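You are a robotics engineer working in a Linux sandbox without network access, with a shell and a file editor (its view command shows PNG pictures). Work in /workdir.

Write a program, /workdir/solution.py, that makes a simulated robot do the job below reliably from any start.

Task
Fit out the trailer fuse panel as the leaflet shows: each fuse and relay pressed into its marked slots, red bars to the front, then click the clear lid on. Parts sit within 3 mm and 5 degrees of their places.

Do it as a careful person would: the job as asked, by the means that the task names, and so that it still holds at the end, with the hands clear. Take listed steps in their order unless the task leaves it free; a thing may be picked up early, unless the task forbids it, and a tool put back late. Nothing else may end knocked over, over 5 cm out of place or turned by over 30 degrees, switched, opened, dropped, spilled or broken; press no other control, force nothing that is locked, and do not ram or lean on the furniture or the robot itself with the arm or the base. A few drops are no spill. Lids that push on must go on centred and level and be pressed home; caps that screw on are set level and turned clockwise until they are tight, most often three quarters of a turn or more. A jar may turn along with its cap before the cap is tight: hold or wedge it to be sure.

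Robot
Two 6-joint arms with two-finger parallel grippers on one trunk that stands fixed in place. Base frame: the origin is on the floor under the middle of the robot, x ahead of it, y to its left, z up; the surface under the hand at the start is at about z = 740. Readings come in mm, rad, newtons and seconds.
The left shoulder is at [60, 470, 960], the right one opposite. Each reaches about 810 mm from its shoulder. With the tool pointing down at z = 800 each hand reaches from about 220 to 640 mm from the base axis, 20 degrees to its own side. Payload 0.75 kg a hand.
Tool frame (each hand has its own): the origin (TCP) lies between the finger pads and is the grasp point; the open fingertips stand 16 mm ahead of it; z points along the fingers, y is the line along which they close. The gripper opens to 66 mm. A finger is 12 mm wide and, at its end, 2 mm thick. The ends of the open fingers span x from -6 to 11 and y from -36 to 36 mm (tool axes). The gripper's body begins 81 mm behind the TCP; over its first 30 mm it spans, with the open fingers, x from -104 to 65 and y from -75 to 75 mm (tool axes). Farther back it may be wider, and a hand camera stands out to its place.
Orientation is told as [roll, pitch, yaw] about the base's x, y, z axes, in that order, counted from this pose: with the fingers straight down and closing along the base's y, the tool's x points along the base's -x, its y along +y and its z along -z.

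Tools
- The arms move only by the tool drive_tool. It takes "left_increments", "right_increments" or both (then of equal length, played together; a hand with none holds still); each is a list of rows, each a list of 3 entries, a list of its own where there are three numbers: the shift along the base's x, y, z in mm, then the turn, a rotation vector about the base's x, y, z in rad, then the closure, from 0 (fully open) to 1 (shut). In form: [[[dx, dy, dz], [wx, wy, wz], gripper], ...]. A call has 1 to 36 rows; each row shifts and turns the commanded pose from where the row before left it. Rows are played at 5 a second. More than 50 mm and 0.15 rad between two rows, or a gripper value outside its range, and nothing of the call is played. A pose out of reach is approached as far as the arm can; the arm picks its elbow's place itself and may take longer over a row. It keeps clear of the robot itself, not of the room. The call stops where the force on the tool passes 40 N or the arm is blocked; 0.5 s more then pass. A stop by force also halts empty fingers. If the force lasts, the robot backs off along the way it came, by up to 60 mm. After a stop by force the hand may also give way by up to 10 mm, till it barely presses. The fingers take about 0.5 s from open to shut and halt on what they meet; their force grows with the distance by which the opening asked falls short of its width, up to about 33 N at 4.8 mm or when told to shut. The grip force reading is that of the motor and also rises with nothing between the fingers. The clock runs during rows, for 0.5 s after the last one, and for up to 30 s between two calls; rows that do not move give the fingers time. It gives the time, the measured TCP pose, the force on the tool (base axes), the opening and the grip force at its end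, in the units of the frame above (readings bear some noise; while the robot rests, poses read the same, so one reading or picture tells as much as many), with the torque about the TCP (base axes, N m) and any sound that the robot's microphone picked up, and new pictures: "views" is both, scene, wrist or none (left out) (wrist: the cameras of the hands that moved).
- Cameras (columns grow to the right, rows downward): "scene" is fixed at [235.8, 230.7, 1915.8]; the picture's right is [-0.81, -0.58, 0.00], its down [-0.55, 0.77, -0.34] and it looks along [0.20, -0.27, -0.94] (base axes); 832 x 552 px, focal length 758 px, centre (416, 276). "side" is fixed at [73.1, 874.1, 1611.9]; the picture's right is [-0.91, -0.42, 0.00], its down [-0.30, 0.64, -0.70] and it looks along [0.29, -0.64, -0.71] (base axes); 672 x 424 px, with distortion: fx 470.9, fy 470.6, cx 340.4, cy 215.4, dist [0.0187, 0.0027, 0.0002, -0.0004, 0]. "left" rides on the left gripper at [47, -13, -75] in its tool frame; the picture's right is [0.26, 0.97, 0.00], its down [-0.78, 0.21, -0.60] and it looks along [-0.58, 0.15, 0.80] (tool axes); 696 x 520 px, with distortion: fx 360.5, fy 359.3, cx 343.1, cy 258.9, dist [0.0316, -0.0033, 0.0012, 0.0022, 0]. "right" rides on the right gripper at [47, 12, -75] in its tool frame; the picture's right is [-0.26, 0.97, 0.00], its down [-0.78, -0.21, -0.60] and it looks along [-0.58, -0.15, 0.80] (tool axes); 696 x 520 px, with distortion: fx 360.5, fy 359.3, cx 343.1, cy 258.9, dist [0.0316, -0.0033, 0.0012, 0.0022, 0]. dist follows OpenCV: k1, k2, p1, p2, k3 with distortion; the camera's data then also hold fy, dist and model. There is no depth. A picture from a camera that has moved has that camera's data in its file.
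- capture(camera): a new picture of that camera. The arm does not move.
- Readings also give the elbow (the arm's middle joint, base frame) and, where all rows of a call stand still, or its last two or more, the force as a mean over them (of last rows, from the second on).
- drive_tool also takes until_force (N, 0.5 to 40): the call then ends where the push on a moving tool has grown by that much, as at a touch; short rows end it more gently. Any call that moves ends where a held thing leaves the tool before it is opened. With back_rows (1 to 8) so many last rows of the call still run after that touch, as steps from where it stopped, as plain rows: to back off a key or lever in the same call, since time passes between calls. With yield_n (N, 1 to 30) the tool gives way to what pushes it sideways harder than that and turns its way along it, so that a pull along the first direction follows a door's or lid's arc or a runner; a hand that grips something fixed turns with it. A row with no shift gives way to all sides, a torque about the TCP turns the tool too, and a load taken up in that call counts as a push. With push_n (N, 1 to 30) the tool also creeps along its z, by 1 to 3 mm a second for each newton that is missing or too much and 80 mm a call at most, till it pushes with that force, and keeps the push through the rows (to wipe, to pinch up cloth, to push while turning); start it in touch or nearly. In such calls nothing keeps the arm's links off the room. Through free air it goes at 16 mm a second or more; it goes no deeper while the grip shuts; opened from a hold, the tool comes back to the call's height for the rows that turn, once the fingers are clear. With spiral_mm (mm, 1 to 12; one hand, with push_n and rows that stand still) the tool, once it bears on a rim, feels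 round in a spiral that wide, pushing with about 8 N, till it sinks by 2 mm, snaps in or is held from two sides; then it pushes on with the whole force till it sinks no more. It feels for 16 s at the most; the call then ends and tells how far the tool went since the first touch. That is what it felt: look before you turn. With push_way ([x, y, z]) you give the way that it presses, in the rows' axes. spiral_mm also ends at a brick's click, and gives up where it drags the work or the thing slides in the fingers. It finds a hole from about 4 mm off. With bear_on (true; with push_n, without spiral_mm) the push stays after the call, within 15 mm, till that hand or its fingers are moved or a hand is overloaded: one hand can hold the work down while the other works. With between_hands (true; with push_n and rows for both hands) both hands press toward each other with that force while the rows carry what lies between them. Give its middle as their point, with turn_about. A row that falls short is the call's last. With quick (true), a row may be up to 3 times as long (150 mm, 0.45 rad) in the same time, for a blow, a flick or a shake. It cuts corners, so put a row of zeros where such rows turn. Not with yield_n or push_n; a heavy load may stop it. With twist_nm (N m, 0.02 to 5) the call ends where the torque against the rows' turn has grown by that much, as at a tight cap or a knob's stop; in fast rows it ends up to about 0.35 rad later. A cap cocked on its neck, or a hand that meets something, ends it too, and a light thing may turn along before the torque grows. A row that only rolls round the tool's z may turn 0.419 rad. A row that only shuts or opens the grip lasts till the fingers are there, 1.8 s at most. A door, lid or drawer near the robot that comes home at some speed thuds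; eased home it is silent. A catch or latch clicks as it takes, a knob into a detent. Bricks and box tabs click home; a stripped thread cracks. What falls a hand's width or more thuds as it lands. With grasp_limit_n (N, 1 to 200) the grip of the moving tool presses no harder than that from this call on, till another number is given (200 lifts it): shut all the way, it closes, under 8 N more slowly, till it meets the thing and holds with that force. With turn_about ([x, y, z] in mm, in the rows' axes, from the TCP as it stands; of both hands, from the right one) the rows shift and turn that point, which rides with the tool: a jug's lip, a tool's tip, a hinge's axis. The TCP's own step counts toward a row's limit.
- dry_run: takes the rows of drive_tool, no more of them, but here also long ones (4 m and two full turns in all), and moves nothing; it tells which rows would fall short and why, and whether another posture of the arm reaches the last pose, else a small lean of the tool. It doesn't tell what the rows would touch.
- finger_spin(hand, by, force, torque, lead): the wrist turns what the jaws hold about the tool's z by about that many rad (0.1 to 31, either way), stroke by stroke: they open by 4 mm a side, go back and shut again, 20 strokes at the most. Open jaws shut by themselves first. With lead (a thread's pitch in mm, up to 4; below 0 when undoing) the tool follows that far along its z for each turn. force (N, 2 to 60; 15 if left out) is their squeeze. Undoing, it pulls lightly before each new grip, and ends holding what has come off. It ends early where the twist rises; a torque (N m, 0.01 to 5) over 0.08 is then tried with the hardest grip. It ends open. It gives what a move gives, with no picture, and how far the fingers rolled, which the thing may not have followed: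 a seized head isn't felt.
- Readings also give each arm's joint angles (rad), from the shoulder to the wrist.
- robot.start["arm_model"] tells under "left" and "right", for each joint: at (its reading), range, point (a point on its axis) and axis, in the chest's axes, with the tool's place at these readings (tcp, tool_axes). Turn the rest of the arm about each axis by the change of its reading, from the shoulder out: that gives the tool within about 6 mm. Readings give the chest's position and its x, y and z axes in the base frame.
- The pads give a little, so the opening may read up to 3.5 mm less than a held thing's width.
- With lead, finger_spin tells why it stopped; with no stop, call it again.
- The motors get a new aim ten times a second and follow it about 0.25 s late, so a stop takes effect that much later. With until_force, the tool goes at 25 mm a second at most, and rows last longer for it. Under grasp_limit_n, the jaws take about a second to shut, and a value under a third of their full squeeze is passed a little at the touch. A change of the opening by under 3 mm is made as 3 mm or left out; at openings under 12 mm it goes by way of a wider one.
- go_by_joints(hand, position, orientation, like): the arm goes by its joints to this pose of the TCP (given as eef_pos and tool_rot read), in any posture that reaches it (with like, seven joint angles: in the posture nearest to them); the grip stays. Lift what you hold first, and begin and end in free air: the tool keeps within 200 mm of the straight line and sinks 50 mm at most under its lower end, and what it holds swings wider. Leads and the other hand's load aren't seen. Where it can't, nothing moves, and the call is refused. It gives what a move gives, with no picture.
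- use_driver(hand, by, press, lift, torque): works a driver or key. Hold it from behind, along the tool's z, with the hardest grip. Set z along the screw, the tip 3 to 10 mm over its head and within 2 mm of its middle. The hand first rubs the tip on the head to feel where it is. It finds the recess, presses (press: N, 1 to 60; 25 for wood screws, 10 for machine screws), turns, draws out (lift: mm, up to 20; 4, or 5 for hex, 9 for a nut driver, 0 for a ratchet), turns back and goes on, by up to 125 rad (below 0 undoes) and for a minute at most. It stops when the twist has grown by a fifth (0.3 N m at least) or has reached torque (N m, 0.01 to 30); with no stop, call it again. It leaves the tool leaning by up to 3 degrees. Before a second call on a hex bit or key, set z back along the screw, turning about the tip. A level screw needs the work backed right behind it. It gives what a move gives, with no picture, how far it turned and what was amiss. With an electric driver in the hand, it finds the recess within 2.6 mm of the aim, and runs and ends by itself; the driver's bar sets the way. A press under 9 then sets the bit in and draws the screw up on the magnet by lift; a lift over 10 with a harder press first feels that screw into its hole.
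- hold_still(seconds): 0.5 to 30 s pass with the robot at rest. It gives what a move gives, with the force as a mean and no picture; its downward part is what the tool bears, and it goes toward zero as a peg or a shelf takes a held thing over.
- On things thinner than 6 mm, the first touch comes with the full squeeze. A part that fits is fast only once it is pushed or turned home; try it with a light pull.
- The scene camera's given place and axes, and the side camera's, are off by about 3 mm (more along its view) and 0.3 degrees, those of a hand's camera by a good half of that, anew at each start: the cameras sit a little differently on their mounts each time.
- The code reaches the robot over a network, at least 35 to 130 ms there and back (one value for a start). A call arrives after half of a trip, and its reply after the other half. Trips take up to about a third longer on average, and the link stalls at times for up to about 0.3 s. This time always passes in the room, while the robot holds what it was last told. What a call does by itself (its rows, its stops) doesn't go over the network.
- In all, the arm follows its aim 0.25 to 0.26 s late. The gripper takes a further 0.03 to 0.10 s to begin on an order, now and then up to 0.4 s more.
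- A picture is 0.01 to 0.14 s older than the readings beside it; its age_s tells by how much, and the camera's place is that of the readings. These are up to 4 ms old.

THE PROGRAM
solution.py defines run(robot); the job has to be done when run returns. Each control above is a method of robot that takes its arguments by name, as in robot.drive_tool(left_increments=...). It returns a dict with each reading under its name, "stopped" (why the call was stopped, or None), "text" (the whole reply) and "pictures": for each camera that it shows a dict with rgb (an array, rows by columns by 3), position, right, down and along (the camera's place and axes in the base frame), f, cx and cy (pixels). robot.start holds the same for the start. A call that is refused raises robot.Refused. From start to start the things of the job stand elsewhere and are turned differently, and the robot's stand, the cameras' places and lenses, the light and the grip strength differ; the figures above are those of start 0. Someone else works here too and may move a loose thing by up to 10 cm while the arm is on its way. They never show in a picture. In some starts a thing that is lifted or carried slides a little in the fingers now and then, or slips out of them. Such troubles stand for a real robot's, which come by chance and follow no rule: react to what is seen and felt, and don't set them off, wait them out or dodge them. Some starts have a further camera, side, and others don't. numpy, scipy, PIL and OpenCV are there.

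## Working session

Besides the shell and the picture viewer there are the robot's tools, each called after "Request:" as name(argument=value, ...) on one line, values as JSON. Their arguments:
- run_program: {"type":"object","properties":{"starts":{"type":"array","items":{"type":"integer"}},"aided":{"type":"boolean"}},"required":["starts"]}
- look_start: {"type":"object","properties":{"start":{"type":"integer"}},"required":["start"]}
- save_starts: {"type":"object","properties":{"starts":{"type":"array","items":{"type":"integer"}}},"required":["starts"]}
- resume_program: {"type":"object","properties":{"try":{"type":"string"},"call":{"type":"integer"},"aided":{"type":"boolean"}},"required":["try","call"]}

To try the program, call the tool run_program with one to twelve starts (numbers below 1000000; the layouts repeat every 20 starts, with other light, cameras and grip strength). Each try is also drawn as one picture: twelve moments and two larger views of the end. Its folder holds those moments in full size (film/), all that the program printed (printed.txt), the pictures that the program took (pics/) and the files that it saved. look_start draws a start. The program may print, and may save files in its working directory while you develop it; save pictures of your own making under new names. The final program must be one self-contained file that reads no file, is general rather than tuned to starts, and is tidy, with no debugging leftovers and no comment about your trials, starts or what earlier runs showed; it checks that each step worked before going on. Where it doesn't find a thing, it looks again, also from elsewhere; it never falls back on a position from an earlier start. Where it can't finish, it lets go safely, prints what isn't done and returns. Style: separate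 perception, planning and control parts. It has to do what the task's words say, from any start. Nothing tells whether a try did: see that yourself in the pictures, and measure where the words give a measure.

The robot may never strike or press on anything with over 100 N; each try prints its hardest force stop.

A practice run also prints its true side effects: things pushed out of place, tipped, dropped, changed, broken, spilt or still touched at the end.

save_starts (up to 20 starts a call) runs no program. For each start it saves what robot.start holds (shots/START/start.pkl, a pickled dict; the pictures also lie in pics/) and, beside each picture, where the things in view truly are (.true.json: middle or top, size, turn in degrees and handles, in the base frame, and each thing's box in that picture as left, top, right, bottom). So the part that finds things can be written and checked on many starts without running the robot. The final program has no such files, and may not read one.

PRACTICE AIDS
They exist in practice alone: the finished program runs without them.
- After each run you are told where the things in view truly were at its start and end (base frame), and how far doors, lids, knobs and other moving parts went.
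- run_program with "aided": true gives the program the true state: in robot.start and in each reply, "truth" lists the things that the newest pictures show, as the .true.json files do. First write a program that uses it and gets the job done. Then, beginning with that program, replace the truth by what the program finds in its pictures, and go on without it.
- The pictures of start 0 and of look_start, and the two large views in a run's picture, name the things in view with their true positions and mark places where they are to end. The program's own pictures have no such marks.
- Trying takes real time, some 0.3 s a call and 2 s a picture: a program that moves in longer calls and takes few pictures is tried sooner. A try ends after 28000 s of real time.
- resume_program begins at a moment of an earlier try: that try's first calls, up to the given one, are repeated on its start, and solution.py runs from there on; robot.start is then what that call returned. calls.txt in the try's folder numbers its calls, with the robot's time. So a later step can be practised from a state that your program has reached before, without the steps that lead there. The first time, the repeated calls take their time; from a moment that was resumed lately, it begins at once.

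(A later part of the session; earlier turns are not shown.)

Request:
run_program(starts=[40,41,42,43,44,45,46,47,48,49,50,57], aided=true)

```text
start 40: the program ran to its end; ended at 773 s after 361 calls; force stops 0; side effects: none; picture: runs/033_start40/film.png
truly, at the start (base frame, mm): plug-in relay middle [510.0, -196.0, 767.0], turned -7.0 degrees; plug-in relay middle [574.0, -203.0, 767.0], turned -97.0 degrees; plug-in relay middle [447.0, -188.0, 767.0], turned 173.0 degrees; maxi fuse middle [610.0, 147.0, 765.0], turned -101.0 degrees; maxi fuse middle [519.0, 166.0, 765.0], turned -101.0 degrees; maxi fuse middle [655.0, 138.0, 765.0], turned -101.0 degrees; maxi fuse middle [565.0, 157.0, 765.0], turned -101.0 degrees; clear panel lid middle [407.0, -9.0, 770.0], turned -86.0 degrees; wooden fuse block middle [587.0, 152.0, 750.0], turned -101.0 degrees; wooden relay block middle [510.0, -196.0, 750.0], turned -97.0 degrees; banded short socket middle [460.0, 385.0, 759.0], turned -61.0 degrees; banded short socket middle [535.0, 380.0, 759.0], turned -77.0 degrees; banded short socket middle [470.0, 450.0, 759.0], turned -135.0 degrees
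truly, at the end (base frame, mm): plug-in relay middle [574.0, 22.0, 778.0], turned -90.0 degrees; plug-in relay middle [574.0, -30.0, 778.0], turned -90.0 degrees; plug-in relay middle [574.0, -82.0, 778.0], turned -90.0 degrees; maxi fuse middle [529.0, 26.0, 775.0], turned -90.0 degrees; maxi fuse middle [529.0, -10.0, 775.0], turned -90.0 degrees; maxi fuse middle [529.0, -49.0, 775.0], turned -90.0 degrees; maxi fuse middle [529.0, -88.0, 775.0], turned -90.0 degrees; clear panel lid middle [550.0, -30.0, 792.0], turned -90.0 degrees; banded short socket middle [470.0, 450.0, 759.0], turned -135.0 degrees; banded short socket middle [460.0, 385.0, 759.0], turned -61.0 degrees; banded short socket middle [545.0, 445.0, 759.0], turned -93.0 degrees; banded short socket middle [535.0, 380.0, 759.0], turned -77.0 degrees; socket holder middle [560.0, 670.0, 753.0], turned -90.0 degrees
All relays, fuses and the lid are fitted.

start 41: the program ran to its end; ended at 559 s after 264 calls; force stops 0; side effects: none; picture: runs/033_start41/film.png
truly, at the start (base frame, mm): plug-in relay middle [423.0, -262.0, 767.0], turned -1.0 degrees; plug-in relay middle [487.0, -263.0, 767.0], turned -91.0 degrees; plug-in relay middle [359.0, -261.0, 767.0], turned 179.0 degrees; maxi fuse middle [373.0, 85.0, 765.0], turned -79.0 degrees; maxi fuse middle [283.0, 68.0, 765.0], turned -79.0 degrees; maxi fuse middle [418.0, 94.0, 765.0], turned -79.0 degrees; maxi fuse middle [328.0, 76.0, 765.0], turned -79.0 degrees; clear panel lid middle [321.0, -119.0, 770.0], turned -106.0 degrees; wooden fuse block middle [351.0, 81.0, 750.0], turned -79.0 degrees; wooden relay block middle [423.0, -262.0, 750.0], turned -91.0 degrees; banded short socket middle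 [360.0, 335.0, 759.0], turned -61.0 degrees; banded short socket middle [435.0, 330.0, 759.0], turned -77.0 degrees; banded deep socket middle [520.0, 330.0, 778.0], turned -109.0 degrees; banded short socket middle [370.0, 400.0, 759.0], turned -135.0 degrees; banded short socket middle [445.0, 395.0, 759.0], turned -93.0 degrees; fuse panel leaflet middle [719.0, -148.0, 873.0], turned -94.0 degrees
truly, at the end (base frame, mm): plug-in relay middle [474.0, -29.0, 778.0], turned -90.0 degrees; plug-in relay middle [474.0, -80.0, 778.0], turned -90.0 degrees; plug-in relay middle [474.0, -132.0, 778.0], turned -90.0 degrees; maxi fuse middle [429.0, -24.0, 775.0], turned -90.0 degrees; maxi fuse middle [429.0, -62.0, 775.0], turned -90.0 degrees; maxi fuse middle [429.0, -99.0, 775.0], turned -90.0 degrees; maxi fuse middle [429.0, -138.0, 775.0], turned -90.0 degrees; clear panel lid middle [450.0, -80.0, 792.0], turned -90.0 degrees; banded short socket middle [370.0, 400.0, 759.0], turned -135.0 degrees; banded short socket middle [360.0, 335.0, 759.0], turned -61.0 degrees; banded short socket middle [445.0, 395.0, 759.0], turned -93.0 degrees; socket holder middle [460.0, 620.0, 753.0], turned -90.0 degrees; banded short socket middle [435.0, 330.0, 759.0], turned -77.0 degrees; wooden relay block middle [415.0, -266.0, 750.0], turned -91.0 degrees; banded deep socket middle [530.0, 400.0, 778.0], turned -125.0 degrees; banded deep socket middle [520.0, 330.0, 778.0], turned -109.0 degrees
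All relays, fuses and the lid are fitted.

start 42: the program ran to its end; ended at 568 s after 270 calls; force stops 0; side effects: none; picture: runs/033_start42/film.png
truly, at the start (base frame, mm): plug-in relay middle [326.0, -279.0, 767.0], turned -18.0 degrees; plug-in relay middle [387.0, -299.0, 767.0], turned -108.0 degrees; plug-in relay middle [265.0, -260.0, 767.0], turned 162.0 degrees; maxi fuse middle [409.0, 164.0, 765.0], turned -83.0 degrees; maxi fuse middle [318.0, 153.0, 765.0], turned -83.0 degrees; maxi fuse middle [455.0, 170.0, 765.0], turned -83.0 degrees; maxi fuse middle [363.0, 159.0, 765.0], turned -83.0 degrees; clear panel lid middle [271.0, -74.0, 770.0], turned -93.0 degrees; wooden fuse block middle [386.0, 162.0, 750.0], turned -83.0 degrees; wooden relay block middle [326.0, -279.0, 750.0], turned -108.0 degrees; fuse panel leaflet middle [606.0, 24.0, 873.0], turned -91.0 degrees; banded short socket middle [385.0, 330.0, 759.0], turned -77.0 degrees; banded short socket middle [310.0, 335.0, 759.0], turned -61.0 degrees; banded deep socket middle [470.0, 330.0, 778.0], turned -109.0 degrees; banded short socket middle [395.0, 395.0, 759.0], turned -93.0 degrees; banded short socket middle [320.0, 400.0, 759.0], turned -135.0 degrees
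truly, at the end (base frame, mm): plug-in relay middle [424.0, -28.0, 778.0], turned -90.0 degrees; plug-in relay middle [424.0, -80.0, 778.0], turned -90.0 degrees; plug-in relay middle [424.0, -132.0, 778.0], turned -90.0 degrees; maxi fuse middle [379.0, -22.0, 775.0], turned -90.0 degrees; maxi fuse middle [379.0, -61.0, 775.0], turned -90.0 degrees; maxi fuse middle [379.0, -99.0, 775.0], turned -90.0 degrees; maxi fuse middle [379.0, -137.0, 775.0], turned -90.0 degrees; clear panel lid middle [400.0, -80.0, 792.0], turned -90.0 degrees; banded short socket middle [320.0, 400.0, 759.0], turned -135.0 degrees; banded short socket middle [395.0, 395.0, 759.0], turned -93.0 degrees; banded short socket middle [310.0, 335.0, 759.0], turned -61.0 degrees; socket holder middle [410.0, 620.0, 753.0], turned -90.0 degrees; banded short socket middle [385.0, 330.0, 759.0], turned -77.0 degrees; wooden relay block middle [322.0, -282.0, 750.0], turned -107.0 degrees; banded deep socket middle [480.0, 400.0, 778.0], turned -125.0 degrees; banded deep socket middle [470.0, 330.0, 778.0], turned -109.0 degrees
All relays, fuses and the lid are fitted.

start 43: the program ran to its end; ended at 583 s after 272 calls; force stops 0; side effects: none; picture: runs/033_start43/film.png
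truly, at the start (base frame, mm): plug-in relay middle [440.0, -211.0, 767.0], turned -13.0 degrees; plug-in relay middle [503.0, -225.0, 767.0], turned -103.0 degrees; plug-in relay middle [378.0, -197.0, 767.0], turned 167.0 degrees; maxi fuse middle [466.0, 222.0, 765.0], turned -61.0 degrees; maxi fuse middle [385.0, 178.0, 765.0], turned -61.0 degrees; maxi fuse middle [507.0, 244.0, 765.0], turned -61.0 degrees; maxi fuse middle [426.0, 200.0, 765.0], turned -61.0 degrees; clear panel lid middle [297.0, 2.0, 770.0], turned -99.0 degrees; wooden fuse block middle [446.0, 211.0, 750.0], turned -61.0 degrees; wooden relay block middle [440.0, -211.0, 750.0], turned -103.0 degrees; banded short socket middle [360.0, 385.0, 759.0], turned -61.0 degrees; banded short socket middle [435.0, 380.0, 759.0], turned -77.0 degrees; banded deep socket middle [520.0, 380.0, 778.0], turned -109.0 degrees; fuse panel leaflet middle [682.0, -89.0, 873.0], turned -83.0 degrees; banded short socket middle [370.0, 450.0, 759.0], turned -135.0 degrees; banded short socket middle [445.0, 445.0, 759.0], turned -93.0 degrees
truly, at the end (base frame, mm): plug-in relay middle [474.0, 22.0, 778.0], turned -90.0 degrees; plug-in relay middle [474.0, -30.0, 778.0], turned -90.0 degrees; plug-in relay middle [474.0, -82.0, 778.0], turned -90.0 degrees; maxi fuse middle [429.0, 28.0, 775.0], turned -90.0 degrees; maxi fuse middle [429.0, -11.0, 775.0], turned -90.0 degrees; maxi fuse middle [429.0, -49.0, 775.0], turned -90.0 degrees; maxi fuse middle [429.0, -87.0, 775.0], turned -90.0 degrees; clear panel lid middle [450.0, -30.0, 792.0], turned -90.0 degrees; banded short socket middle [370.0, 450.0, 759.0], turned -135.0 degrees; banded short socket middle [360.0, 385.0, 759.0], turned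 -61.0 degrees; banded short socket middle [445.0, 445.0, 759.0], turned -93.0 degrees; socket holder middle [460.0, 670.0, 753.0], turned -90.0 degrees; banded deep socket middle [520.0, 380.0, 778.0], turned -109.0 degrees; wooden relay block middle [431.0, -217.0, 750.0], turned -102.0 degrees; wooden fuse block middle [430.0, 215.0, 750.0], turned -61.0 degrees
Trying again, since the lid is not where it was.
All relays, fuses and the lid are fitted.

start 44: the program ran to its end; ended at 533 s after 258 calls; force stops 0; side effects: none; picture: runs/033_start44/film.png
truly, at the start (base frame, mm): plug-in relay middle [370.0, -179.0, 767.0], turned -19.0 degrees; plug-in relay middle [431.0, -199.0, 767.0], turned -109.0 degrees; plug-in relay middle [310.0, -158.0, 767.0], turned 161.0 degrees; maxi fuse middle [435.0, 228.0, 765.0], turned -51.0 degrees; maxi fuse middle [364.0, 171.0, 765.0], turned -51.0 degrees; maxi fuse middle [471.0, 257.0, 765.0], turned -51.0 degrees; maxi fuse middle [400.0, 199.0, 765.0], turned -51.0 degrees; clear panel lid middle [292.0, 3.0, 770.0], turned -90.0 degrees; wooden fuse block middle [417.0, 214.0, 750.0], turned -51.0 degrees; wooden relay block middle [370.0, -179.0, 750.0], turned -109.0 degrees; banded short socket middle [360.0, 435.0, 759.0], turned -61.0 degrees; banded short socket middle [435.0, 430.0, 759.0], turned -77.0 degrees; banded deep socket middle [520.0, 430.0, 778.0], turned -109.0 degrees
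truly, at the end (base frame, mm): plug-in relay middle [474.0, 72.0, 777.0], turned -90.0 degrees; plug-in relay middle [474.0, 20.0, 778.0], turned -90.0 degrees; plug-in relay middle [474.0, -32.0, 778.0], turned -90.0 degrees; maxi fuse middle [429.0, 77.0, 775.0], turned -90.0 degrees; maxi fuse middle [429.0, 39.0, 775.0], turned -90.0 degrees; maxi fuse middle [429.0, 1.0, 775.0], turned -90.0 degrees; maxi fuse middle [429.0, -37.0, 775.0], turned -90.0 degrees; clear panel lid middle [450.0, 20.0, 792.0], turned -90.0 degrees; banded short socket middle [370.0, 500.0, 759.0], turned -135.0 degrees; banded short socket middle [360.0, 435.0, 759.0], turned -61.0 degrees; banded short socket middle [445.0, 495.0, 759.0], turned -93.0 degrees; banded short socket middle [435.0, 430.0, 759.0], turned -77.0 degrees; banded deep socket middle [530.0, 500.0, 778.0], turned -125.0 degrees; banded deep socket middle [520.0, 430.0, 778.0], turned -109.0 degrees; socket holder middle [460.0, 720.0, 753.0], turned -90.0 degrees; wooden fuse block middle [401.0, 222.0, 750.0], turned -51.0 degrees
All relays, fuses and the lid are fitted.

start 45: the program ran to its end; ended at 535 s after 261 calls; force stops 0; side effects: none; picture: runs/033_start45/film.png
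truly, at the start (base frame, mm): plug-in relay middle [355.0, -372.0, 767.0], turned -16.0 degrees; plug-in relay middle [416.0, -390.0, 767.0], turned -106.0 degrees; plug-in relay middle [293.0, -355.0, 767.0], turned 164.0 degrees; maxi fuse middle [405.0, 14.0, 765.0], turned -102.0 degrees; maxi fuse middle [315.0, 33.0, 765.0], turned -102.0 degrees; maxi fuse middle [450.0, 5.0, 765.0], turned -102.0 degrees; maxi fuse middle [360.0, 24.0, 765.0], turned -102.0 degrees; clear panel lid middle [309.0, -186.0, 770.0], turned 99.0 degrees; wooden fuse block middle [383.0, 19.0, 750.0], turned -102.0 degrees; wooden relay block middle [355.0, -372.0, 750.0], turned -106.0 degrees; banded short socket middle [360.0, 235.0, 759.0], turned -61.0 degrees; banded short socket middle [435.0, 230.0, 759.0], turned -77.0 degrees; banded deep socket middle [520.0, 230.0, 778.0], turned -109.0 degrees; banded short socket middle [370.0, 300.0, 759.0], turned -135.0 degrees; banded short socket middle [445.0, 295.0, 759.0], turned -93.0 degrees; banded deep socket middle [530.0, 300.0, 778.0], turned -125.0 degrees
truly, at the end (base frame, mm): plug-in relay middle [474.0, -128.0, 778.0], turned -89.0 degrees; plug-in relay middle [474.0, -180.0, 778.0], turned -90.0 degrees; plug-in relay middle [474.0, -232.0, 778.0], turned -90.0 degrees; maxi fuse middle [429.0, -124.0, 775.0], turned -90.0 degrees; maxi fuse middle [429.0, -162.0, 775.0], turned -90.0 degrees; maxi fuse middle [429.0, -200.0, 775.0], turned -90.0 degrees; maxi fuse middle [429.0, -237.0, 775.0], turned -90.0 degrees; clear panel lid middle [450.0, -180.0, 792.0], turned 90.0 degrees; wooden relay block middle [348.0, -377.0, 750.0], turned -106.0 degrees; socket holder middle [460.0, 520.0, 753.0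], turned -90.0 degrees; banded short socket middle [370.0, 300.0, 759.0], turned -135.0 degrees; banded short socket middle [445.0, 295.0, 759.0], turned -93.0 degrees; banded short socket middle [360.0, 235.0, 759.0], turned -61.0 degrees; banded short socket middle [435.0, 230.0, 759.0], turned -77.0 degrees; banded deep socket middle [530.0, 300.0, 778.0], turned -125.0 degrees
All relays, fuses and the lid are fitted.

start 46: the program ran to its end; ended at 1198 s after 379 calls; force stops 10, the hardest at 45 N; side effects: none; picture: runs/033_start46/film.png
truly, at the start (base frame, mm): plug-in relay middle [450.0, -248.0, 767.0], turned 15.0 degrees; plug-in relay middle [512.0, -231.0, 767.0], turned -75.0 degrees; plug-in relay middle [388.0, -265.0, 767.0], turned -165.0 degrees; maxi fuse middle [478.0, 153.0, 765.0], turned -92.0 degrees; maxi fuse middle [386.0, 156.0, 765.0], turned -92.0 degrees; maxi fuse middle [524.0, 152.0, 765.0], turned -92.0 degrees; maxi fuse middle [432.0, 154.0, 765.0], turned -92.0 degrees; clear panel lid middle [354.0, 16.0, 770.0], turned -85.0 degrees; wooden fuse block middle [455.0, 154.0, 750.0], turned -92.0 degrees; wooden relay block middle [450.0, -248.0, 750.0], turned -75.0 degrees; banded short socket middle [410.0, 385.0, 759.0], turned -61.0 degrees; banded short socket middle [485.0, 380.0, 759.0], turned -77.0 degrees; banded deep socket middle [570.0, 380.0, 778.0], turned -109.0 degrees; fuse panel leaflet middle [741.0, 24.0, 873.0], turned -103.0 degrees; banded short socket middle [420.0, 450.0, 759.0], turned -135.0 degrees
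truly, at the end (base frame, mm): plug-in relay middle [524.0, 22.0, 778.0], turned -90.0 degrees; plug-in relay middle [524.0, -30.0, 778.0], turned -90.0 degrees; plug-in relay middle [524.0, -82.0, 778.0], turned -90.0 degrees; maxi fuse middle [474.0, 154.0, 765.0], turned -92.0 degrees; maxi fuse middle [382.0, 156.0, 765.0], turned -91.0 degrees; maxi fuse middle [487.0, 405.0, 744.0], turned 34.0 degrees; maxi fuse middle [479.0, -87.0, 775.0], turned -90.0 degrees; clear panel lid middle [354.0, 16.0, 770.0], turned -85.0 degrees; banded short socket middle [410.0, 385.0, 759.0], turned -61.0 degrees; banded short socket middle [495.0, 445.0, 759.0], turned -93.0 degrees; banded short socket middle [492.0, 347.0, 759.0], turned -100.0 degrees; socket holder middle [510.0, 670.0, 753.0], turned -90.0 degrees; banded deep socket middle [580.0, 450.0, 778.0], turned -125.0 degrees; banded deep socket middle [571.0, 380.0, 778.0], turned -111.0 degrees; wooden relay block middle [444.0, -251.0, 750.0], turned -74.0 degrees
Trying again, since the left arm was stopped: stopped in row 7 (left hand): the held thing left the tool; the commanded pose is now the measured one.
Trying again, since the left arm was stopped: stopped in row 8 (left hand): the force on the tool passed its limit at 40 N (the readings are from after the stop); the commanded pose is now the measured one.
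Trying again, since the left arm was stopped: stopped in row 8 (left hand): the force on the tool passed its limit at 42 N (the readings are from after the stop); the commanded pose is now the measured one.
Trying again, since the left arm was stopped: stopped in row 8 (left hand): the force on the tool passed its limit at 44 N (the readings are from after the stop); the commanded pose is now the measured one.
Trying again, since the left arm was stopped: stopped in row 8 (left hand): the force on the tool passed its limit at 43 N (the readings are from after the stop); the commanded pose is now the measured one.
Trying again, since the left arm was stopped: stopped in row 5 (left hand): the force on the tool passed its limit at 45 N (the readings are from after the stop); the commanded pose is now the measured one.
Trying again, since the left arm was stopped: stopped in row 9 (left hand): the force on the tool passed its limit at 44 N (the readings are from after the stop); the commanded pose is now the measured one.
Trying again, since the fingers don't get round the 40 A fuse.
Trying again, since the left arm was stopped: stopped in row 8 (left hand): the force on the tool passed its limit at 45 N (the readings are from after the stop); the commanded pose is now the measured one.
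Trying again, since the left arm was stopped: stopped in row 9 (left hand): the force on the tool passed its limit at 43 N (the readings are from after the stop); the commanded pose is now the measured one.
Trying again, since the left arm was stopped: stopped in row 9 (left hand): the force on the tool passed its limit at 42 N (the readings are from after the stop); the commanded pose is now the measured one.
Stopped, since the left arm was stopped: stopped in row 9 (left hand): the force on the tool passed its limit at 42 N (the readings are from after the stop); the commanded pose is now the measured one.
Not fitted: the 40 A fuse, the 30 A fuse, the 20 A fuse, the lid.

start 47: the program ran to its end; ended at 622 s after 282 calls; force stops 0; side effects: none; picture: runs/033_start47/film.png
truly, at the start (base frame, mm): plug-in relay middle [313.0, -245.0, 767.0], turned 23.0 degrees; plug-in relay middle [372.0, -220.0, 767.0], turned -67.0 degrees; plug-in relay middle [254.0, -270.0, 767.0], turned -157.0 degrees; maxi fuse middle [442.0, 161.0, 765.0], turned -71.0 degrees; maxi fuse middle [355.0, 131.0, 765.0], turned -71.0 degrees; maxi fuse middle [486.0, 176.0, 765.0], turned -71.0 degrees; maxi fuse middle [399.0, 146.0, 765.0], turned -71.0 degrees; clear panel lid middle [266.0, -20.0, 770.0], turned -89.0 degrees; wooden relay block middle [313.0, -245.0, 750.0], turned -67.0 degrees; wooden fuse block middle [421.0, 154.0, 750.0], turned -71.0 degrees; fuse panel leaflet middle [648.0, 81.0, 873.0], turned -91.0 degrees; banded short socket middle [385.0, 380.0, 759.0], turned -77.0 degrees; banded deep socket middle [470.0, 380.0, 778.0], turned -109.0 degrees; banded short socket middle [310.0, 385.0, 759.0], turned -61.0 degrees
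truly, at the end (base frame, mm): plug-in relay middle [424.0, 21.0, 778.0], turned -90.0 degrees; plug-in relay middle [424.0, -30.0, 778.0], turned -90.0 degrees; plug-in relay middle [424.0, -83.0, 778.0], turned -90.0 degrees; maxi fuse middle [379.0, 27.0, 775.0], turned -90.0 degrees; maxi fuse middle [379.0, -11.0, 774.0], turned -90.0 degrees; maxi fuse middle [379.0, -48.0, 775.0], turned -90.0 degrees; maxi fuse middle [379.0, -87.0, 775.0], turned -90.0 degrees; clear panel lid middle [400.0, -30.0, 792.0], turned -90.0 degrees; banded short socket middle [320.0, 450.0, 759.0], turned -135.0 degrees; banded short socket middle [310.0, 385.0, 759.0], turned -61.0 degrees; banded short socket middle [395.0, 445.0, 759.0], turned -93.0 degrees; banded short socket middle [385.0, 380.0, 759.0], turned -77.0 degrees; banded deep socket middle [480.0, 450.0, 778.0], turned -125.0 degrees; socket holder middle [410.0, 670.0, 753.0], turned -90.0 degrees; banded deep socket middle [470.0, 380.0, 778.0], turned -109.0 degrees; wooden relay block middle [309.0, -248.0, 750.0], turned -67.0 degrees
Trying again, since the right arm was stopped: stopped in row 1 (right hand): the held thing left the tool; the commanded pose is now the measured one.
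All relays, fuses and the lid are fitted.

start 48: the program ran to its end; ended at 544 s after 255 calls; force stops 0; side effects: none; picture: runs/033_start48/film.png
truly, at the start (base frame, mm): plug-in relay middle [371.0, -329.0, 767.0], turned -34.0 degrees; plug-in relay middle [424.0, -365.0, 767.0], turned -124.0 degrees; plug-in relay middle [319.0, -293.0, 767.0], turned 146.0 degrees; maxi fuse middle [393.0, 98.0, 765.0], turned -118.0 degrees; maxi fuse middle [312.0, 141.0, 765.0], turned -118.0 degrees; maxi fuse middle [433.0, 76.0, 765.0], turned -118.0 degrees; maxi fuse middle [352.0, 119.0, 765.0], turned -118.0 degrees; clear panel lid middle [249.0, -67.0, 770.0], turned -93.0 degrees; wooden relay block middle [371.0, -329.0, 750.0], turned -124.0 degrees; wooden fuse block middle [373.0, 109.0, 750.0], turned -118.0 degrees; banded short socket middle [310.0, 285.0, 759.0], turned -61.0 degrees; banded short socket middle [385.0, 280.0, 759.0], turned -77.0 degrees; banded deep socket middle [470.0, 280.0, 778.0], turned -109.0 degrees; banded short socket middle [320.0, 350.0, 759.0], turned -135.0 degrees; fuse panel leaflet middle [657.0, -80.0, 873.0], turned -96.0 degrees; banded short socket middle [395.0, 345.0, 759.0], turned -93.0 degrees
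truly, at the end (base frame, mm): plug-in relay middle [424.0, -78.0, 777.0], turned -90.0 degrees; plug-in relay middle [424.0, -130.0, 778.0], turned -90.0 degrees; plug-in relay middle [424.0, -182.0, 778.0], turned -90.0 degrees; maxi fuse middle [379.0, -73.0, 775.0], turned -90.0 degrees; maxi fuse middle [379.0, -111.0, 775.0], turned -90.0 degrees; maxi fuse middle [379.0, -150.0, 774.0], turned -90.0 degrees; maxi fuse middle [379.0, -188.0, 775.0], turned -90.0 degrees; clear panel lid middle [400.0, -130.0, 792.0], turned -90.0 degrees; banded short socket middle [320.0, 350.0, 759.0], turned -135.0 degrees; socket holder middle [410.0, 570.0, 753.0], turned -90.0 degrees; wooden relay block middle [366.0, -331.0, 750.0], turned -124.0 degrees; banded short socket middle [395.0, 345.0, 759.0], turned -93.0 degrees; banded short socket middle [310.0, 285.0, 759.0], turned -61.0 degrees; banded deep socket middle [480.0, 350.0, 778.0], turned -125.0 degrees; banded short socket middle [385.0, 280.0, 759.0], turned -77.0 degrees; banded deep socket middle [470.0, 280.0, 778.0], turned -109.0 degrees
All relays, fuses and the lid are fitted.

start 49: the program ran to its end; ended at 440 s after 188 calls; force stops 0; side effects: none; picture: runs/033_start49/film.png
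truly, at the start (base frame, mm): plug-in relay middle [372.0, -160.0, 767.0], turned 8.0 degrees; plug-in relay middle [436.0, -151.0, 767.0], turned -82.0 degrees; plug-in relay middle [309.0, -169.0, 767.0], turned -172.0 degrees; maxi fuse middle [437.0, 242.0, 765.0], turned -78.0 degrees; maxi fuse middle [348.0, 223.0, 765.0], turned -78.0 degrees; maxi fuse middle [482.0, 252.0, 765.0], turned -78.0 degrees; maxi fuse middle [392.0, 232.0, 765.0], turned -78.0 degrees; clear panel lid middle [300.0, -6.0, 770.0], turned -90.0 degrees; wooden relay block middle [372.0, -160.0, 750.0], turned -82.0 degrees; wooden fuse block middle [415.0, 237.0, 750.0], turned -78.0 degrees; banded short socket middle [360.0, 435.0, 759.0], turned -61.0 degrees; banded short socket middle [435.0, 430.0, 759.0], turned -77.0 degrees; fuse panel leaflet middle [683.0, 128.0, 873.0], turned -84.0 degrees; banded deep socket middle [520.0, 430.0, 778.0], turned -109.0 degrees; banded short socket middle [370.0, 500.0, 759.0], turned -135.0 degrees; banded short socket middle [445.0, 495.0, 759.0], turned -93.0 degrees
truly, at the end (base frame, mm): plug-in relay middle [474.0, 72.0, 778.0], turned -90.0 degrees; plug-in relay middle [474.0, 20.0, 778.0], turned -90.0 degrees; plug-in relay middle [474.0, -33.0, 778.0], turned -89.0 degrees; maxi fuse middle [436.0, 243.0, 765.0], turned -78.0 degrees; maxi fuse middle [346.0, 223.0, 765.0], turned -78.0 degrees; maxi fuse middle [480.0, 252.0, 765.0], turned -78.0 degrees; maxi fuse middle [246.0, 112.0, 744.0], turned -145.0 degrees; clear panel lid middle [300.0, -6.0, 770.0], turned -90.0 degrees; banded short socket middle [370.0, 500.0, 759.0], turned -135.0 degrees; banded short socket middle [360.0, 435.0, 759.0], turned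 -61.0 degrees; banded short socket middle [445.0, 495.0, 759.0], turned -93.0 degrees; banded short socket middle [435.0, 430.0, 759.0], turned -77.0 degrees; banded deep socket middle [530.0, 500.0, 778.0], turned -125.0 degrees; banded deep socket middle [520.0, 430.0, 778.0], turned -109.0 degrees; socket holder middle [460.0, 720.0, 753.0], turned -90.0 degrees; wooden fuse block middle [413.0, 238.0, 750.0], turned -78.0 degrees
Trying again, since the 50 A fuse doesn't go in.
Trying again, since the 50 A fuse can't be put anywhere as it is held.
Trying again, since the 50 A fuse can't be put anywhere as it is held.
Trying again, since the 50 A fuse can't be put anywhere as it is held.
Trying again, since the left arm was stopped: out of reach.
Trying again, since the left arm was stopped: out of reach.
Trying again, since the left arm was stopped: out of reach.
Trying again, since the left arm was stopped: out of reach.
Trying again, since the left arm was stopped: out of reach.
Trying again, since the left arm was stopped: out of reach.
Trying again, since the left arm was stopped: out of reach.
Stopped, since the left arm was stopped: out of reach.
Not fitted: the 50 A fuse, the 40 A fuse, the 30 A fuse, the 20 A fuse, the lid.

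start 50: the program ran to its end; ended at 557 s after 266 calls; force stops 0; side effects: none; picture: runs/033_start50/film.png
truly, at the start (base frame, mm): plug-in relay middle [444.0, -297.0, 767.0], turned 22.0 degrees; plug-in relay middle [504.0, -273.0, 767.0], turned -68.0 degrees; plug-in relay middle [385.0, -320.0, 767.0], turned -158.0 degrees; maxi fuse middle [467.0, 120.0, 765.0], turned -100.0 degrees; maxi fuse middle [376.0, 135.0, 765.0], turned -100.0 degrees; maxi fuse middle [512.0, 112.0, 765.0], turned -100.0 degrees; maxi fuse middle [421.0, 127.0, 765.0], turned -100.0 degrees; clear panel lid middle [310.0, -66.0, 770.0], turned 72.0 degrees; wooden fuse block middle [444.0, 124.0, 750.0], turned -100.0 degrees; wooden relay block middle [444.0, -297.0, 750.0], turned -68.0 degrees; banded short socket middle [360.0, 335.0, 759.0], turned -61.0 degrees; banded short socket middle [435.0, 330.0, 759.0], turned -77.0 degrees; banded deep socket middle [520.0, 330.0, 778.0], turned -109.0 degrees; fuse panel leaflet middle [682.0, -74.0, 873.0], turned -82.0 degrees; banded short socket middle [370.0, 400.0, 759.0], turned -135.0 degrees; banded short socket middle [445.0, 395.0, 759.0], turned -93.0 degrees
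truly, at the end (base frame, mm): plug-in relay middle [474.0, -29.0, 778.0], turned -89.0 degrees; plug-in relay middle [474.0, -80.0, 778.0], turned -90.0 degrees; plug-in relay middle [474.0, -132.0, 777.0], turned -90.0 degrees; maxi fuse middle [429.0, -22.0, 775.0], turned -90.0 degrees; maxi fuse middle [429.0, -60.0, 775.0], turned -90.0 degrees; maxi fuse middle [429.0, -98.0, 775.0], turned -90.0 degrees; maxi fuse middle [429.0, -137.0, 775.0], turned -90.0 degrees; clear panel lid middle [450.0, -80.0, 792.0], turned 90.0 degrees; banded short socket middle [370.0, 400.0, 759.0], turned -135.0 degrees; banded short socket middle [360.0, 335.0, 759.0], turned -61.0 degrees; banded short socket middle [445.0, 395.0, 759.0], turned -93.0 degrees; socket holder middle [460.0, 620.0, 753.0], turned -90.0 degrees; banded short socket middle [435.0, 330.0, 759.0], turned -77.0 degrees; wooden relay block middle [434.0, -301.0, 750.0], turned -69.0 degrees; banded deep socket middle [530.0, 400.0, 778.0], turned -125.0 degrees; banded deep socket middle [520.0, 330.0, 778.0], turned -109.0 degrees
All relays, fuses and the lid are fitted.

start 57: the program ran to its end; ended at 735 s after 343 calls; force stops 0; side effects: none; picture: runs/033_start57/film.png
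truly, at the start (base frame, mm): plug-in relay middle [439.0, -304.0, 767.0], turned -12.0 degrees; plug-in relay middle [502.0, -318.0, 767.0], turned -102.0 degrees; plug-in relay middle [377.0, -291.0, 767.0], turned 168.0 degrees; maxi fuse middle [531.0, 180.0, 765.0], turned -56.0 degrees; maxi fuse middle [456.0, 128.0, 765.0], turned -56.0 degrees; maxi fuse middle [569.0, 206.0, 765.0], turned -56.0 degrees; maxi fuse middle [494.0, 154.0, 765.0], turned -56.0 degrees; clear panel lid middle [355.0, -84.0, 770.0], turned 94.0 degrees; wooden fuse block middle [512.0, 167.0, 750.0], turned -56.0 degrees; wooden relay block middle [439.0, -304.0, 750.0], turned -102.0 degrees; banded short socket middle [410.0, 335.0, 759.0], turned -61.0 degrees; banded short socket middle [485.0, 330.0, 759.0], turned -77.0 degrees; banded short socket middle [420.0, 400.0, 759.0], turned -135.0 degrees; banded deep socket middle [570.0, 330.0, 778.0], turned -109.0 degrees; banded short socket middle [495.0, 395.0, 759.0], turned -93.0 degrees
truly, at the end (base frame, mm): plug-in relay middle [524.0, -29.0, 778.0], turned -89.0 degrees; plug-in relay middle [524.0, -80.0, 778.0], turned -90.0 degrees; plug-in relay middle [524.0, -132.0, 778.0], turned -90.0 degrees; maxi fuse middle [479.0, -23.0, 775.0], turned -90.0 degrees; maxi fuse middle [479.0, -62.0, 775.0], turned -90.0 degrees; maxi fuse middle [479.0, -99.0, 775.0], turned -90.0 degrees; maxi fuse middle [479.0, -138.0, 775.0], turned -90.0 degrees; clear panel lid middle [500.0, -80.0, 792.0], turned 90.0 degrees; banded short socket middle [420.0, 400.0, 759.0], turned -135.0 degrees; banded short socket middle [410.0, 335.0, 759.0], turned -61.0 degrees; wooden relay block middle [434.0, -306.0, 750.0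], turned -102.0 degrees; banded short socket middle [495.0, 395.0, 759.0], turned -93.0 degrees; socket holder middle [510.0, 620.0, 753.0], turned -90.0 degrees; banded short socket middle [485.0, 330.0, 759.0], turned -77.0 degrees; banded deep socket middle [580.0, 400.0, 778.0], turned -125.0 degrees
All relays, fuses and the lid are fitted.
```

```bash
cd /workdir; ls; wc -l src/*.py solution.py; cat src/i_job.py
```

```text
dev
pics
runs
shots
solution.py
src
start0
view
   168 src/a_geometry.py
   134 src/b1_things.py
    79 src/b2_robot.py
   337 src/c_vision.py
    67 src/d_calibration.py
   284 src/f_scene.py
   224 src/g_planning.py
    97 src/h_arm.py
   383 src/i_job.py
  1855 solution.py
  3628 total
# ======================================================================================================================
# Control: the job
# ======================================================================================================================
class Handling:
    """Takes one part with one hand and puts it in one place."""

    # Force in N, and degrees by which the part is rocked under it.
    FIRM_PUSHES = ((1, 0), (3, 0), (6, 0), (10, 0), (14, 0), (18, 0), (21, 0), (24, 0), (18, 3), (18, -3), (27, 0), (21, 5), (21, -5))
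    LIGHT_PUSHES = tuple((force, 0) for force in range(1, 7))
    TRIES_WITH_ONE_GRASP = 4

    def __init__(self, scene, arm, planner, grasp):
        self.scene, self.arm, self.planner, self.grasp = scene, arm, planner, grasp
        self.part, self.obstacles = planner.part, planner.obstacles
        self.as_taken = None  # the part's pose in the camera's frame
        self.farther = 0.0  # how much farther from the camera the held part is felt to be than it looks
        self.tries = 0

    @property
    def holding(self):
        return self.part.carrier is self.arm

    def carry_out(self):
        """Brings the part to its seat, or to a stopover on the way there."""
        self.tries += 1
        if not self.holding:
            self.pick()
        where = self.stuck_in()
        if where is None:
            self.arm.rise(45)
            where = self.choose_place()
            if where.slotted:
                self.enter(where, self.take_aim(where, [self.part.kind.travel + height for height in self.part.kind.hovers]))
            else:
                self.set_down(where, self.take_aim(where, (20, 12)))
        if where.slotted:
            self.push_home(where)
        self.let_go(where.carrier, where.pose if where.slotted else self.part.pose)
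        self.check_place(where)

    def pick(self):
        arm, part, tool = self.arm, self.part, self.grasp.tool
        self.reach_round(self.hover())
        arm.grip(0)
        print('   shut', arm.opening, arm.force)  # dbg
        if not arm.holds(self.grasp.width):
            raise Trouble(f"the fingers missed {part.name}")
        in_plane = difference(invert(arm.pose) @ part.pose, invert(tool)) * (1, 0, 1, 0, 1, 0)
        part.carrier, part.offset = arm, advance(invert(tool), in_plane)
        self.as_taken = invert(arm.calibration.mount(arm.side)) @ part.offset

    def hover(self):
        """Looks at the part from close above it. Gives the aim that would bring the fingers round it."""
        arm, part, tool = self.arm, self.part, self.grasp.tool
        goal = part.pose @ tool
        arm.grip(self.obstacles.opening(goal, self.grasp.width))
        hover = shift(*-22 * goal[:2, 2], 36) @ goal
        arm.travel(raised(hover, STROKE_HEIGHT), self.obstacles)
        aim = arm.aim_for(hover)
        for gain in (1, 0.6):
            arm.stroke(aim)
            aim = advance(aim, gain * difference(hover, arm.pose))
        self.scene.identify(arm.look(), part)
        return advance(aim, difference(part.pose @ tool, hover))

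    def reach_round(self, aim):
        arm, part, tool = self.arm, self.part, self.grasp.tool
        held_up = False
        for _ in range(6):
            arm.stroke(aim)
            if length((part.pose @ tool - arm.pose)[:3, 3]) < 2:
                self.scene.locate(arm.look(), part, 0.8)
            error = difference(part.pose @ tool, arm.pose)
            print('   reach', error * D6, arm.force)  # dbg
            if length(error[:3]) < 2:
                return
            if held_up and error[2] < -2.5:
                break
            aim, held_up = advance(aim, 0.7 * error), error[2] < -2.5
        raise Trouble(f"the fingers don't get round {part.name}")

    def stuck_in(self):
        """The seat in which the held part sticks, or None if it is free."""
        for seat in self.planner.seats:
            miss = self.miss(seat, 0)
            if length(miss[:2]) < 4 and miss[2] > -6 and length(miss[3:]) < 0.2 and not self.comes_out():
                return seat
        return None

    def comes_out(self):
        """Pulls lightly at the held part."""
        arm = self.arm
        aim, start = arm.aim, arm.pose
        for force in (0, 4, 8, 12):
            arm.follow([arm.pressing(raised(aim, 8), -force, start[:3, 3])], 4, rest=2)
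            print('   pull', force, arm.pose[2, 3] - start[2, 3], arm.force)  # dbg
            if arm.pose[2, 3] - start[2, 3] > 3:
                return True
        arm.follow([aim], 6, rest=2)
        return False

    def choose_place(self):
        """A lid that has sunk in the fingers goes back to the table, to be taken anew."""
        part, planner = self.part, self.planner
        sunk = self.measure_hold(self.arm.look())
        if sunk > 8 and part.kind is LID and planner.here.pose[2, 3] < TABLE_HEIGHT + 3:
            return planner.here
        where = planner.choose_place(self.as_held())
        if where is None:
            raise Trouble(f"{part.name} can't be put anywhere as it is held")
        print('   place', where.final, to_vector(where.offset) * D6)  # dbg
        return where

    def as_held(self):
        return Grasp(self.arm.side, invert(self.part.offset), self.grasp.width)

    def sight_line(self):
        return unit((self.part.pose - self.arm.camera)[:3, 3])

    def measure_hold(self, view):
        sunk = self.scene.measure_hold(view, self.part, self.as_taken)
        self.part.rest_on(self.arm, shift(*self.farther * self.sight_line()) @ self.part.pose)
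        return sunk

    def miss(self, where, height):
        """Shift and turn that would bring the part's blades to a height above their place."""
        tip = shift(z=-self.part.kind.blades)
        return difference(raised(where.pose @ tip, height), self.part.pose @ tip)

    def corrected(self, aim, miss):
        tip = self.part.offset @ shift(z=-self.part.kind.blades)
        return advance(aim @ tip, miss) @ invert(tip)

    def look(self, where):
        """A view that is tied to the panel, if the place is on it."""
        view = self.arm.look()
        if where.carrier is self.scene.panel:
            self.scene.see_panel(self.arm, view)
        return view

    def approach(self, where, height):
        """Travels to above a place. Gives a first aim for it."""
        goal = where.pose @ invert(self.part.offset)
        self.arm.travel(raised(goal, height + STROKE_HEIGHT), self.obstacles)
        return self.arm.aim_for(goal)

    def take_aim(self, where, heights):
        """Hovers over a place at falling heights. Gives the aim that would put the part there."""
        aim, gain = self.approach(where, heights[0]), 1.0
        for height in heights:
            self.arm.stroke(raised(aim, height))
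            self.measure_hold(self.look(where))
            print('   hover', self.miss(where, height) * D6)  # dbg
            aim, gain = self.corrected(aim, gain * self.miss(where, height)), 0.7
        return aim

    def enter(self, where, aim):
        """Comes down lightly again and again, each time aiming better, until the part has gone in a little way."""
        arm, travel = self.arm, self.part.kind.travel
        aim = raised(aim, travel - 3.5)
        near_misses, lowest = 0, aim[2, 3] - 10
        for attempt in range(16):
            arm.stroke(aim)
            print('   peck', self.miss(where, travel) * D6, arm.force)  # dbg
            if 0.7 < self.miss(where, travel)[2] < 2:
                arm.follow([raised(arm.aim, -4)], 2, rest=1)
                print('   sink', self.miss(where, travel) * D6, arm.force)  # dbg
            if self.miss(where, travel)[2] >= 2:
                self.measure_hold(self.look(where))
                if self.miss(where, travel)[2] > 1.5:
                    return
            elif attempt % 2 == 0:
                self.measure_hold(self.look(where))
            miss = self.miss(where, travel)
            near_misses += length(miss[:2]) < 0.7
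            spiral = 0.5 * np.sqrt(max(near_misses - 2, 0)) * np.array([np.cos(2.4 * near_misses), np.sin(2.4 * near_misses)])
            lower = max(miss[2] - 2, lowest - aim[2, 3]) if miss[2] < -0.6 else 0
            aim = self.corrected(aim, np.r_[0.5 * (miss[:2] + spiral), lower, 0.3 * miss[3:]])
        self.stands_on_rim(where)

    def stands_on_rim(self, where):
        """Ends a try. The height at which the part stands tells how far from the camera it is."""
        self.farther += np.clip(self.miss(where, self.part.kind.travel)[2] / min(self.sight_line()[2], -0.4), -4, 4)
        raise Trouble(f"{self.part.name} doesn't go in")

    def push_home(self, where):
        """Pushes harder step by step until the part clicks; at a stopover, lightly until it stands."""
        arm, start = self.arm, self.arm.pose
        aim, arm.clicked = arm.aim, False
        for force, rock in self.FIRM_PUSHES if where.final else self.LIGHT_PUSHES:
            unloaded = raised(aim, arm.pose[2, 3] - start[2, 3])
            rocked = self.corrected(raised(unloaded, -3), np.r_[0, 0, 0, rock * DEG * arm.pose[:3, 1]])
            arm.follow([arm.pressing(rocked, force, self.part.pose[:3, 3])], 3, rest=2)
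            print('   push', force, rock, self.miss(where, 0) * D6, arm.force)  # dbg
            to_go = -self.miss(where, 0)[2]
            if arm.clicked or (to_go > 6 and force > 10) or (to_go < 1 and not where.final):
                break
        arm.follow([raised(aim, arm.pose[2, 3] - start[2, 3])], 6, rest=2)
        print('   eased', self.miss(where, 0) * D6, arm.force)  # dbg
        if to_go > 6 and not arm.clicked:
            self.stands_on_rim(where)
        if where.final and not arm.clicked and self.comes_out():
            raise Trouble(f"{self.part.name} doesn't click home")

    def set_down(self, where, aim, height=3):
        """Creeps down from a height until the part stands."""
        self.arm.stroke(raised(aim, height))
        stalls = 0
        for _ in range(8 + height // 2):
            level = self.part.pose[2, 3]
            self.arm.follow([raised(self.arm.aim, -2.5)], 2, rest=1)
            print('   lower', self.miss(where, 0) * D6, self.arm.force)  # dbg
            stalls = stalls + 1 if level - self.part.pose[2, 3] < 0.5 else 0
            if stalls >= (1 if self.miss(where, 0)[2] > -1.5 else 4):
                break

    def let_go(self, carrier, pose):
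        self.part.rest_on(carrier, pose)
        self.arm.grip(self.obstacles.opening(self.arm.pose, self.grasp.width))
        self.arm.rise(35)

    def check_place(self, where):
        """Checks that the part has stayed where it was put."""
        part = self.part
        self.scene.locate(self.look(where), part, 1.3)
        error = difference(part.pose, where.pose)
        print('   left at', error * D6)  # dbg
        if where.final:
            if length(error[:3]) > 2.8 or length(error[3:]) > 4.5 * DEG:
                raise Trouble(f"{part.name} doesn't sit in its place")
            part.offset, part.fast = where.offset, True

    def recover(self, for_good=False):
        """After a failed try: keeps the part in the hand if that is worth another one, and else frees the hand."""
        arm, part = self.arm, self.part
        if self.holding and arm.holds(self.grasp.width):
            if self.tries < self.TRIES_WITH_ONE_GRASP and not for_good:
                return
            self.put_aside()
        else:
            part.lost = self.holding or len(part.failed_grasps) > 0
            if arm.closure == 1:
                self.let_go(None if self.holding else part.carrier, part.pose)
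            arm.rise(30)
        part.failed_grasps.append(self.grasp)

    def put_aside(self):
        """Sets the held part down on the table, by feel; one that sticks in its seat is left there."""
        part = self.part
        if self.stuck_in():
            return self.let_go(self.scene.panel, part.pose)
        self.arm.rise(45)
        where = self.planner.any_place(self.as_held()) or self.planner.here
        self.set_down(where, self.approach(where, 12), 12)
        self.let_go(None, part.pose)
        part.lost = True


class Job:
    TRIES, MOVES_PER_PART = 12, 6
    TABLE_MIDDLE = np.array([400, 0, TABLE_HEIGHT])

    def __init__(self, robot):
        self.robot = robot
        self.scene = Scene(Calibration(robot.start))
        self.arms = {side: Arm(robot, side, self.scene.calibration) for side in SIDES}
        self.handling = None

    def work(self):
        self.persist(self.get_bearings)
        for kind in (RELAY, FUSE, LID):
            while parts := [part for part in self.scene.parts if part.kind is kind and not part.fast]:
                self.persist(self.fit_one, parts)

    def persist(self, step, *arguments):
        for _ in range(self.TRIES - 1):
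            try:
                return step(*arguments)
            except Trouble as trouble:
                print(f"Trying again, since {trouble}.")
        return step(*arguments)

    def wind_up(self):
        """Frees the hands and draws them back."""
        with suppress(Trouble):
            if self.handling:
                self.handling.recover(for_good=True)
        for arm in self.arms.values():
            with suppress(Trouble):
                self.rest(arm)

    def rest(self, arm):
        if length((arm.aim - REST_POSES[arm.side])[:3, 3]) > 40:
            arm.travel(REST_POSES[arm.side], Obstacles(self.scene))

    def views_of(self, arm, target, count, nearest):
        """A hand's views of a point from several sides."""
        obstacles = Obstacles(self.scene)
        for pose in viewpoints(arm.side, target, obstacles, count, nearest):
            arm.travel(pose, obstacles)
            yield arm.look()
        self.rest(arm)

    def survey(self):
        for arm in self.arms.values():
            self.rest(arm)
        self.scene.survey(self.robot.capture(camera="scene")["pictures"]["scene"])

    def get_bearings(self):
        """Finds all things, with the hands' cameras if need be, and learns how each hand's readings err."""
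        scene = self.scene
        self.survey()
        for arm in self.arms.values():
            if scene.panel in scene.missing():
                self.look_out(arm)
        if scene.panel in scene.missing():
            raise Trouble("the panel is not in view")
        for arm in self.arms.values():
            near_end = place(scene.panel.pose, (-40 if arm.side == "left" else 40, 0, 0))
            if sum(scene.see_panel(arm, view) for view in self.views_of(arm, near_end, 4, 90)) < 2:
                raise Trouble(f"the {arm.side} hand's camera doesn't make out the panel")
        for arm in self.arms.values():
            if scene.missing():
                self.look_out(arm)
        if scene.missing():
            raise Trouble(f"{scene.missing()[0].name} is not in view")

    def look_out(self, arm):
        own_side = self.TABLE_MIDDLE + 0.2 * arm.shoulder[1] * Y
        for view in self.views_of(arm, own_side, 3, 280):
            self.scene.find_missing(view)

    def seek(self, part):
        """Looks from close by at each place where a lost part may be."""
        for poses in self.scene.hiding_places(part):
            target = raised(poses, 60 if part.kind is LID else 0)[:, :3, 3].mean(axis=0)
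            for arm in sorted(self.arms.values(), key=lambda arm: length(arm.shoulder - target)):
                if views := list(self.views_of(arm, target, 3, 90)):
                    self.scene.recognise(views, part, poses)
                    break
            if not part.lost:
                return
        raise Trouble(f"{part.name} is not to be seen")

    def prepare(self, parts):
        """Chooses which part to take next, and how."""
        self.survey()
        for part in parts:
            if part.lost:
                self.seek(part)
        part = next_part(self.scene, sorted(parts, key=lambda part: part.carrier in self.scene.blocks.values()))
        planner = Planner(self.scene, part)
        grasp = planner.choose_grasp()
        if grasp is None:
            part.lost = part.carrier is None
            raise Trouble(f"no hand can bring {part.name} to its place")
        print('  ==', part.name, grasp.side, to_vector(grasp.tool @ POINTING_DOWN) * D6)  # dbg
        return Handling(self.scene, self.arms[grasp.side], planner, grasp)

    def fit_one(self, parts):
        """Moves parts until one more of them is fast. A handling that is left over has had a failed try."""
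        if self.handling:
            self.handling.recover()
        for _ in range(self.MOVES_PER_PART):
            if not (self.handling and self.handling.holding):
                self.handling = None
                self.handling = self.prepare(parts)
            self.handling.carry_out()
            self.handling = None
            if any(part.fast for part in parts):
                return
        raise Trouble("the stopovers lead nowhere")


def run(robot):
    job = Job(robot)
    try:
        job.work()
    except Trouble as trouble:
        print(f"Stopped, since {trouble}.")
    job.wind_up()
    undone = [part.name for part in job.scene.parts if not part.fast]
    print("Not fitted: " + ", ".join(undone) + "." if undone else "All relays, fuses and the lid are fitted.")
```

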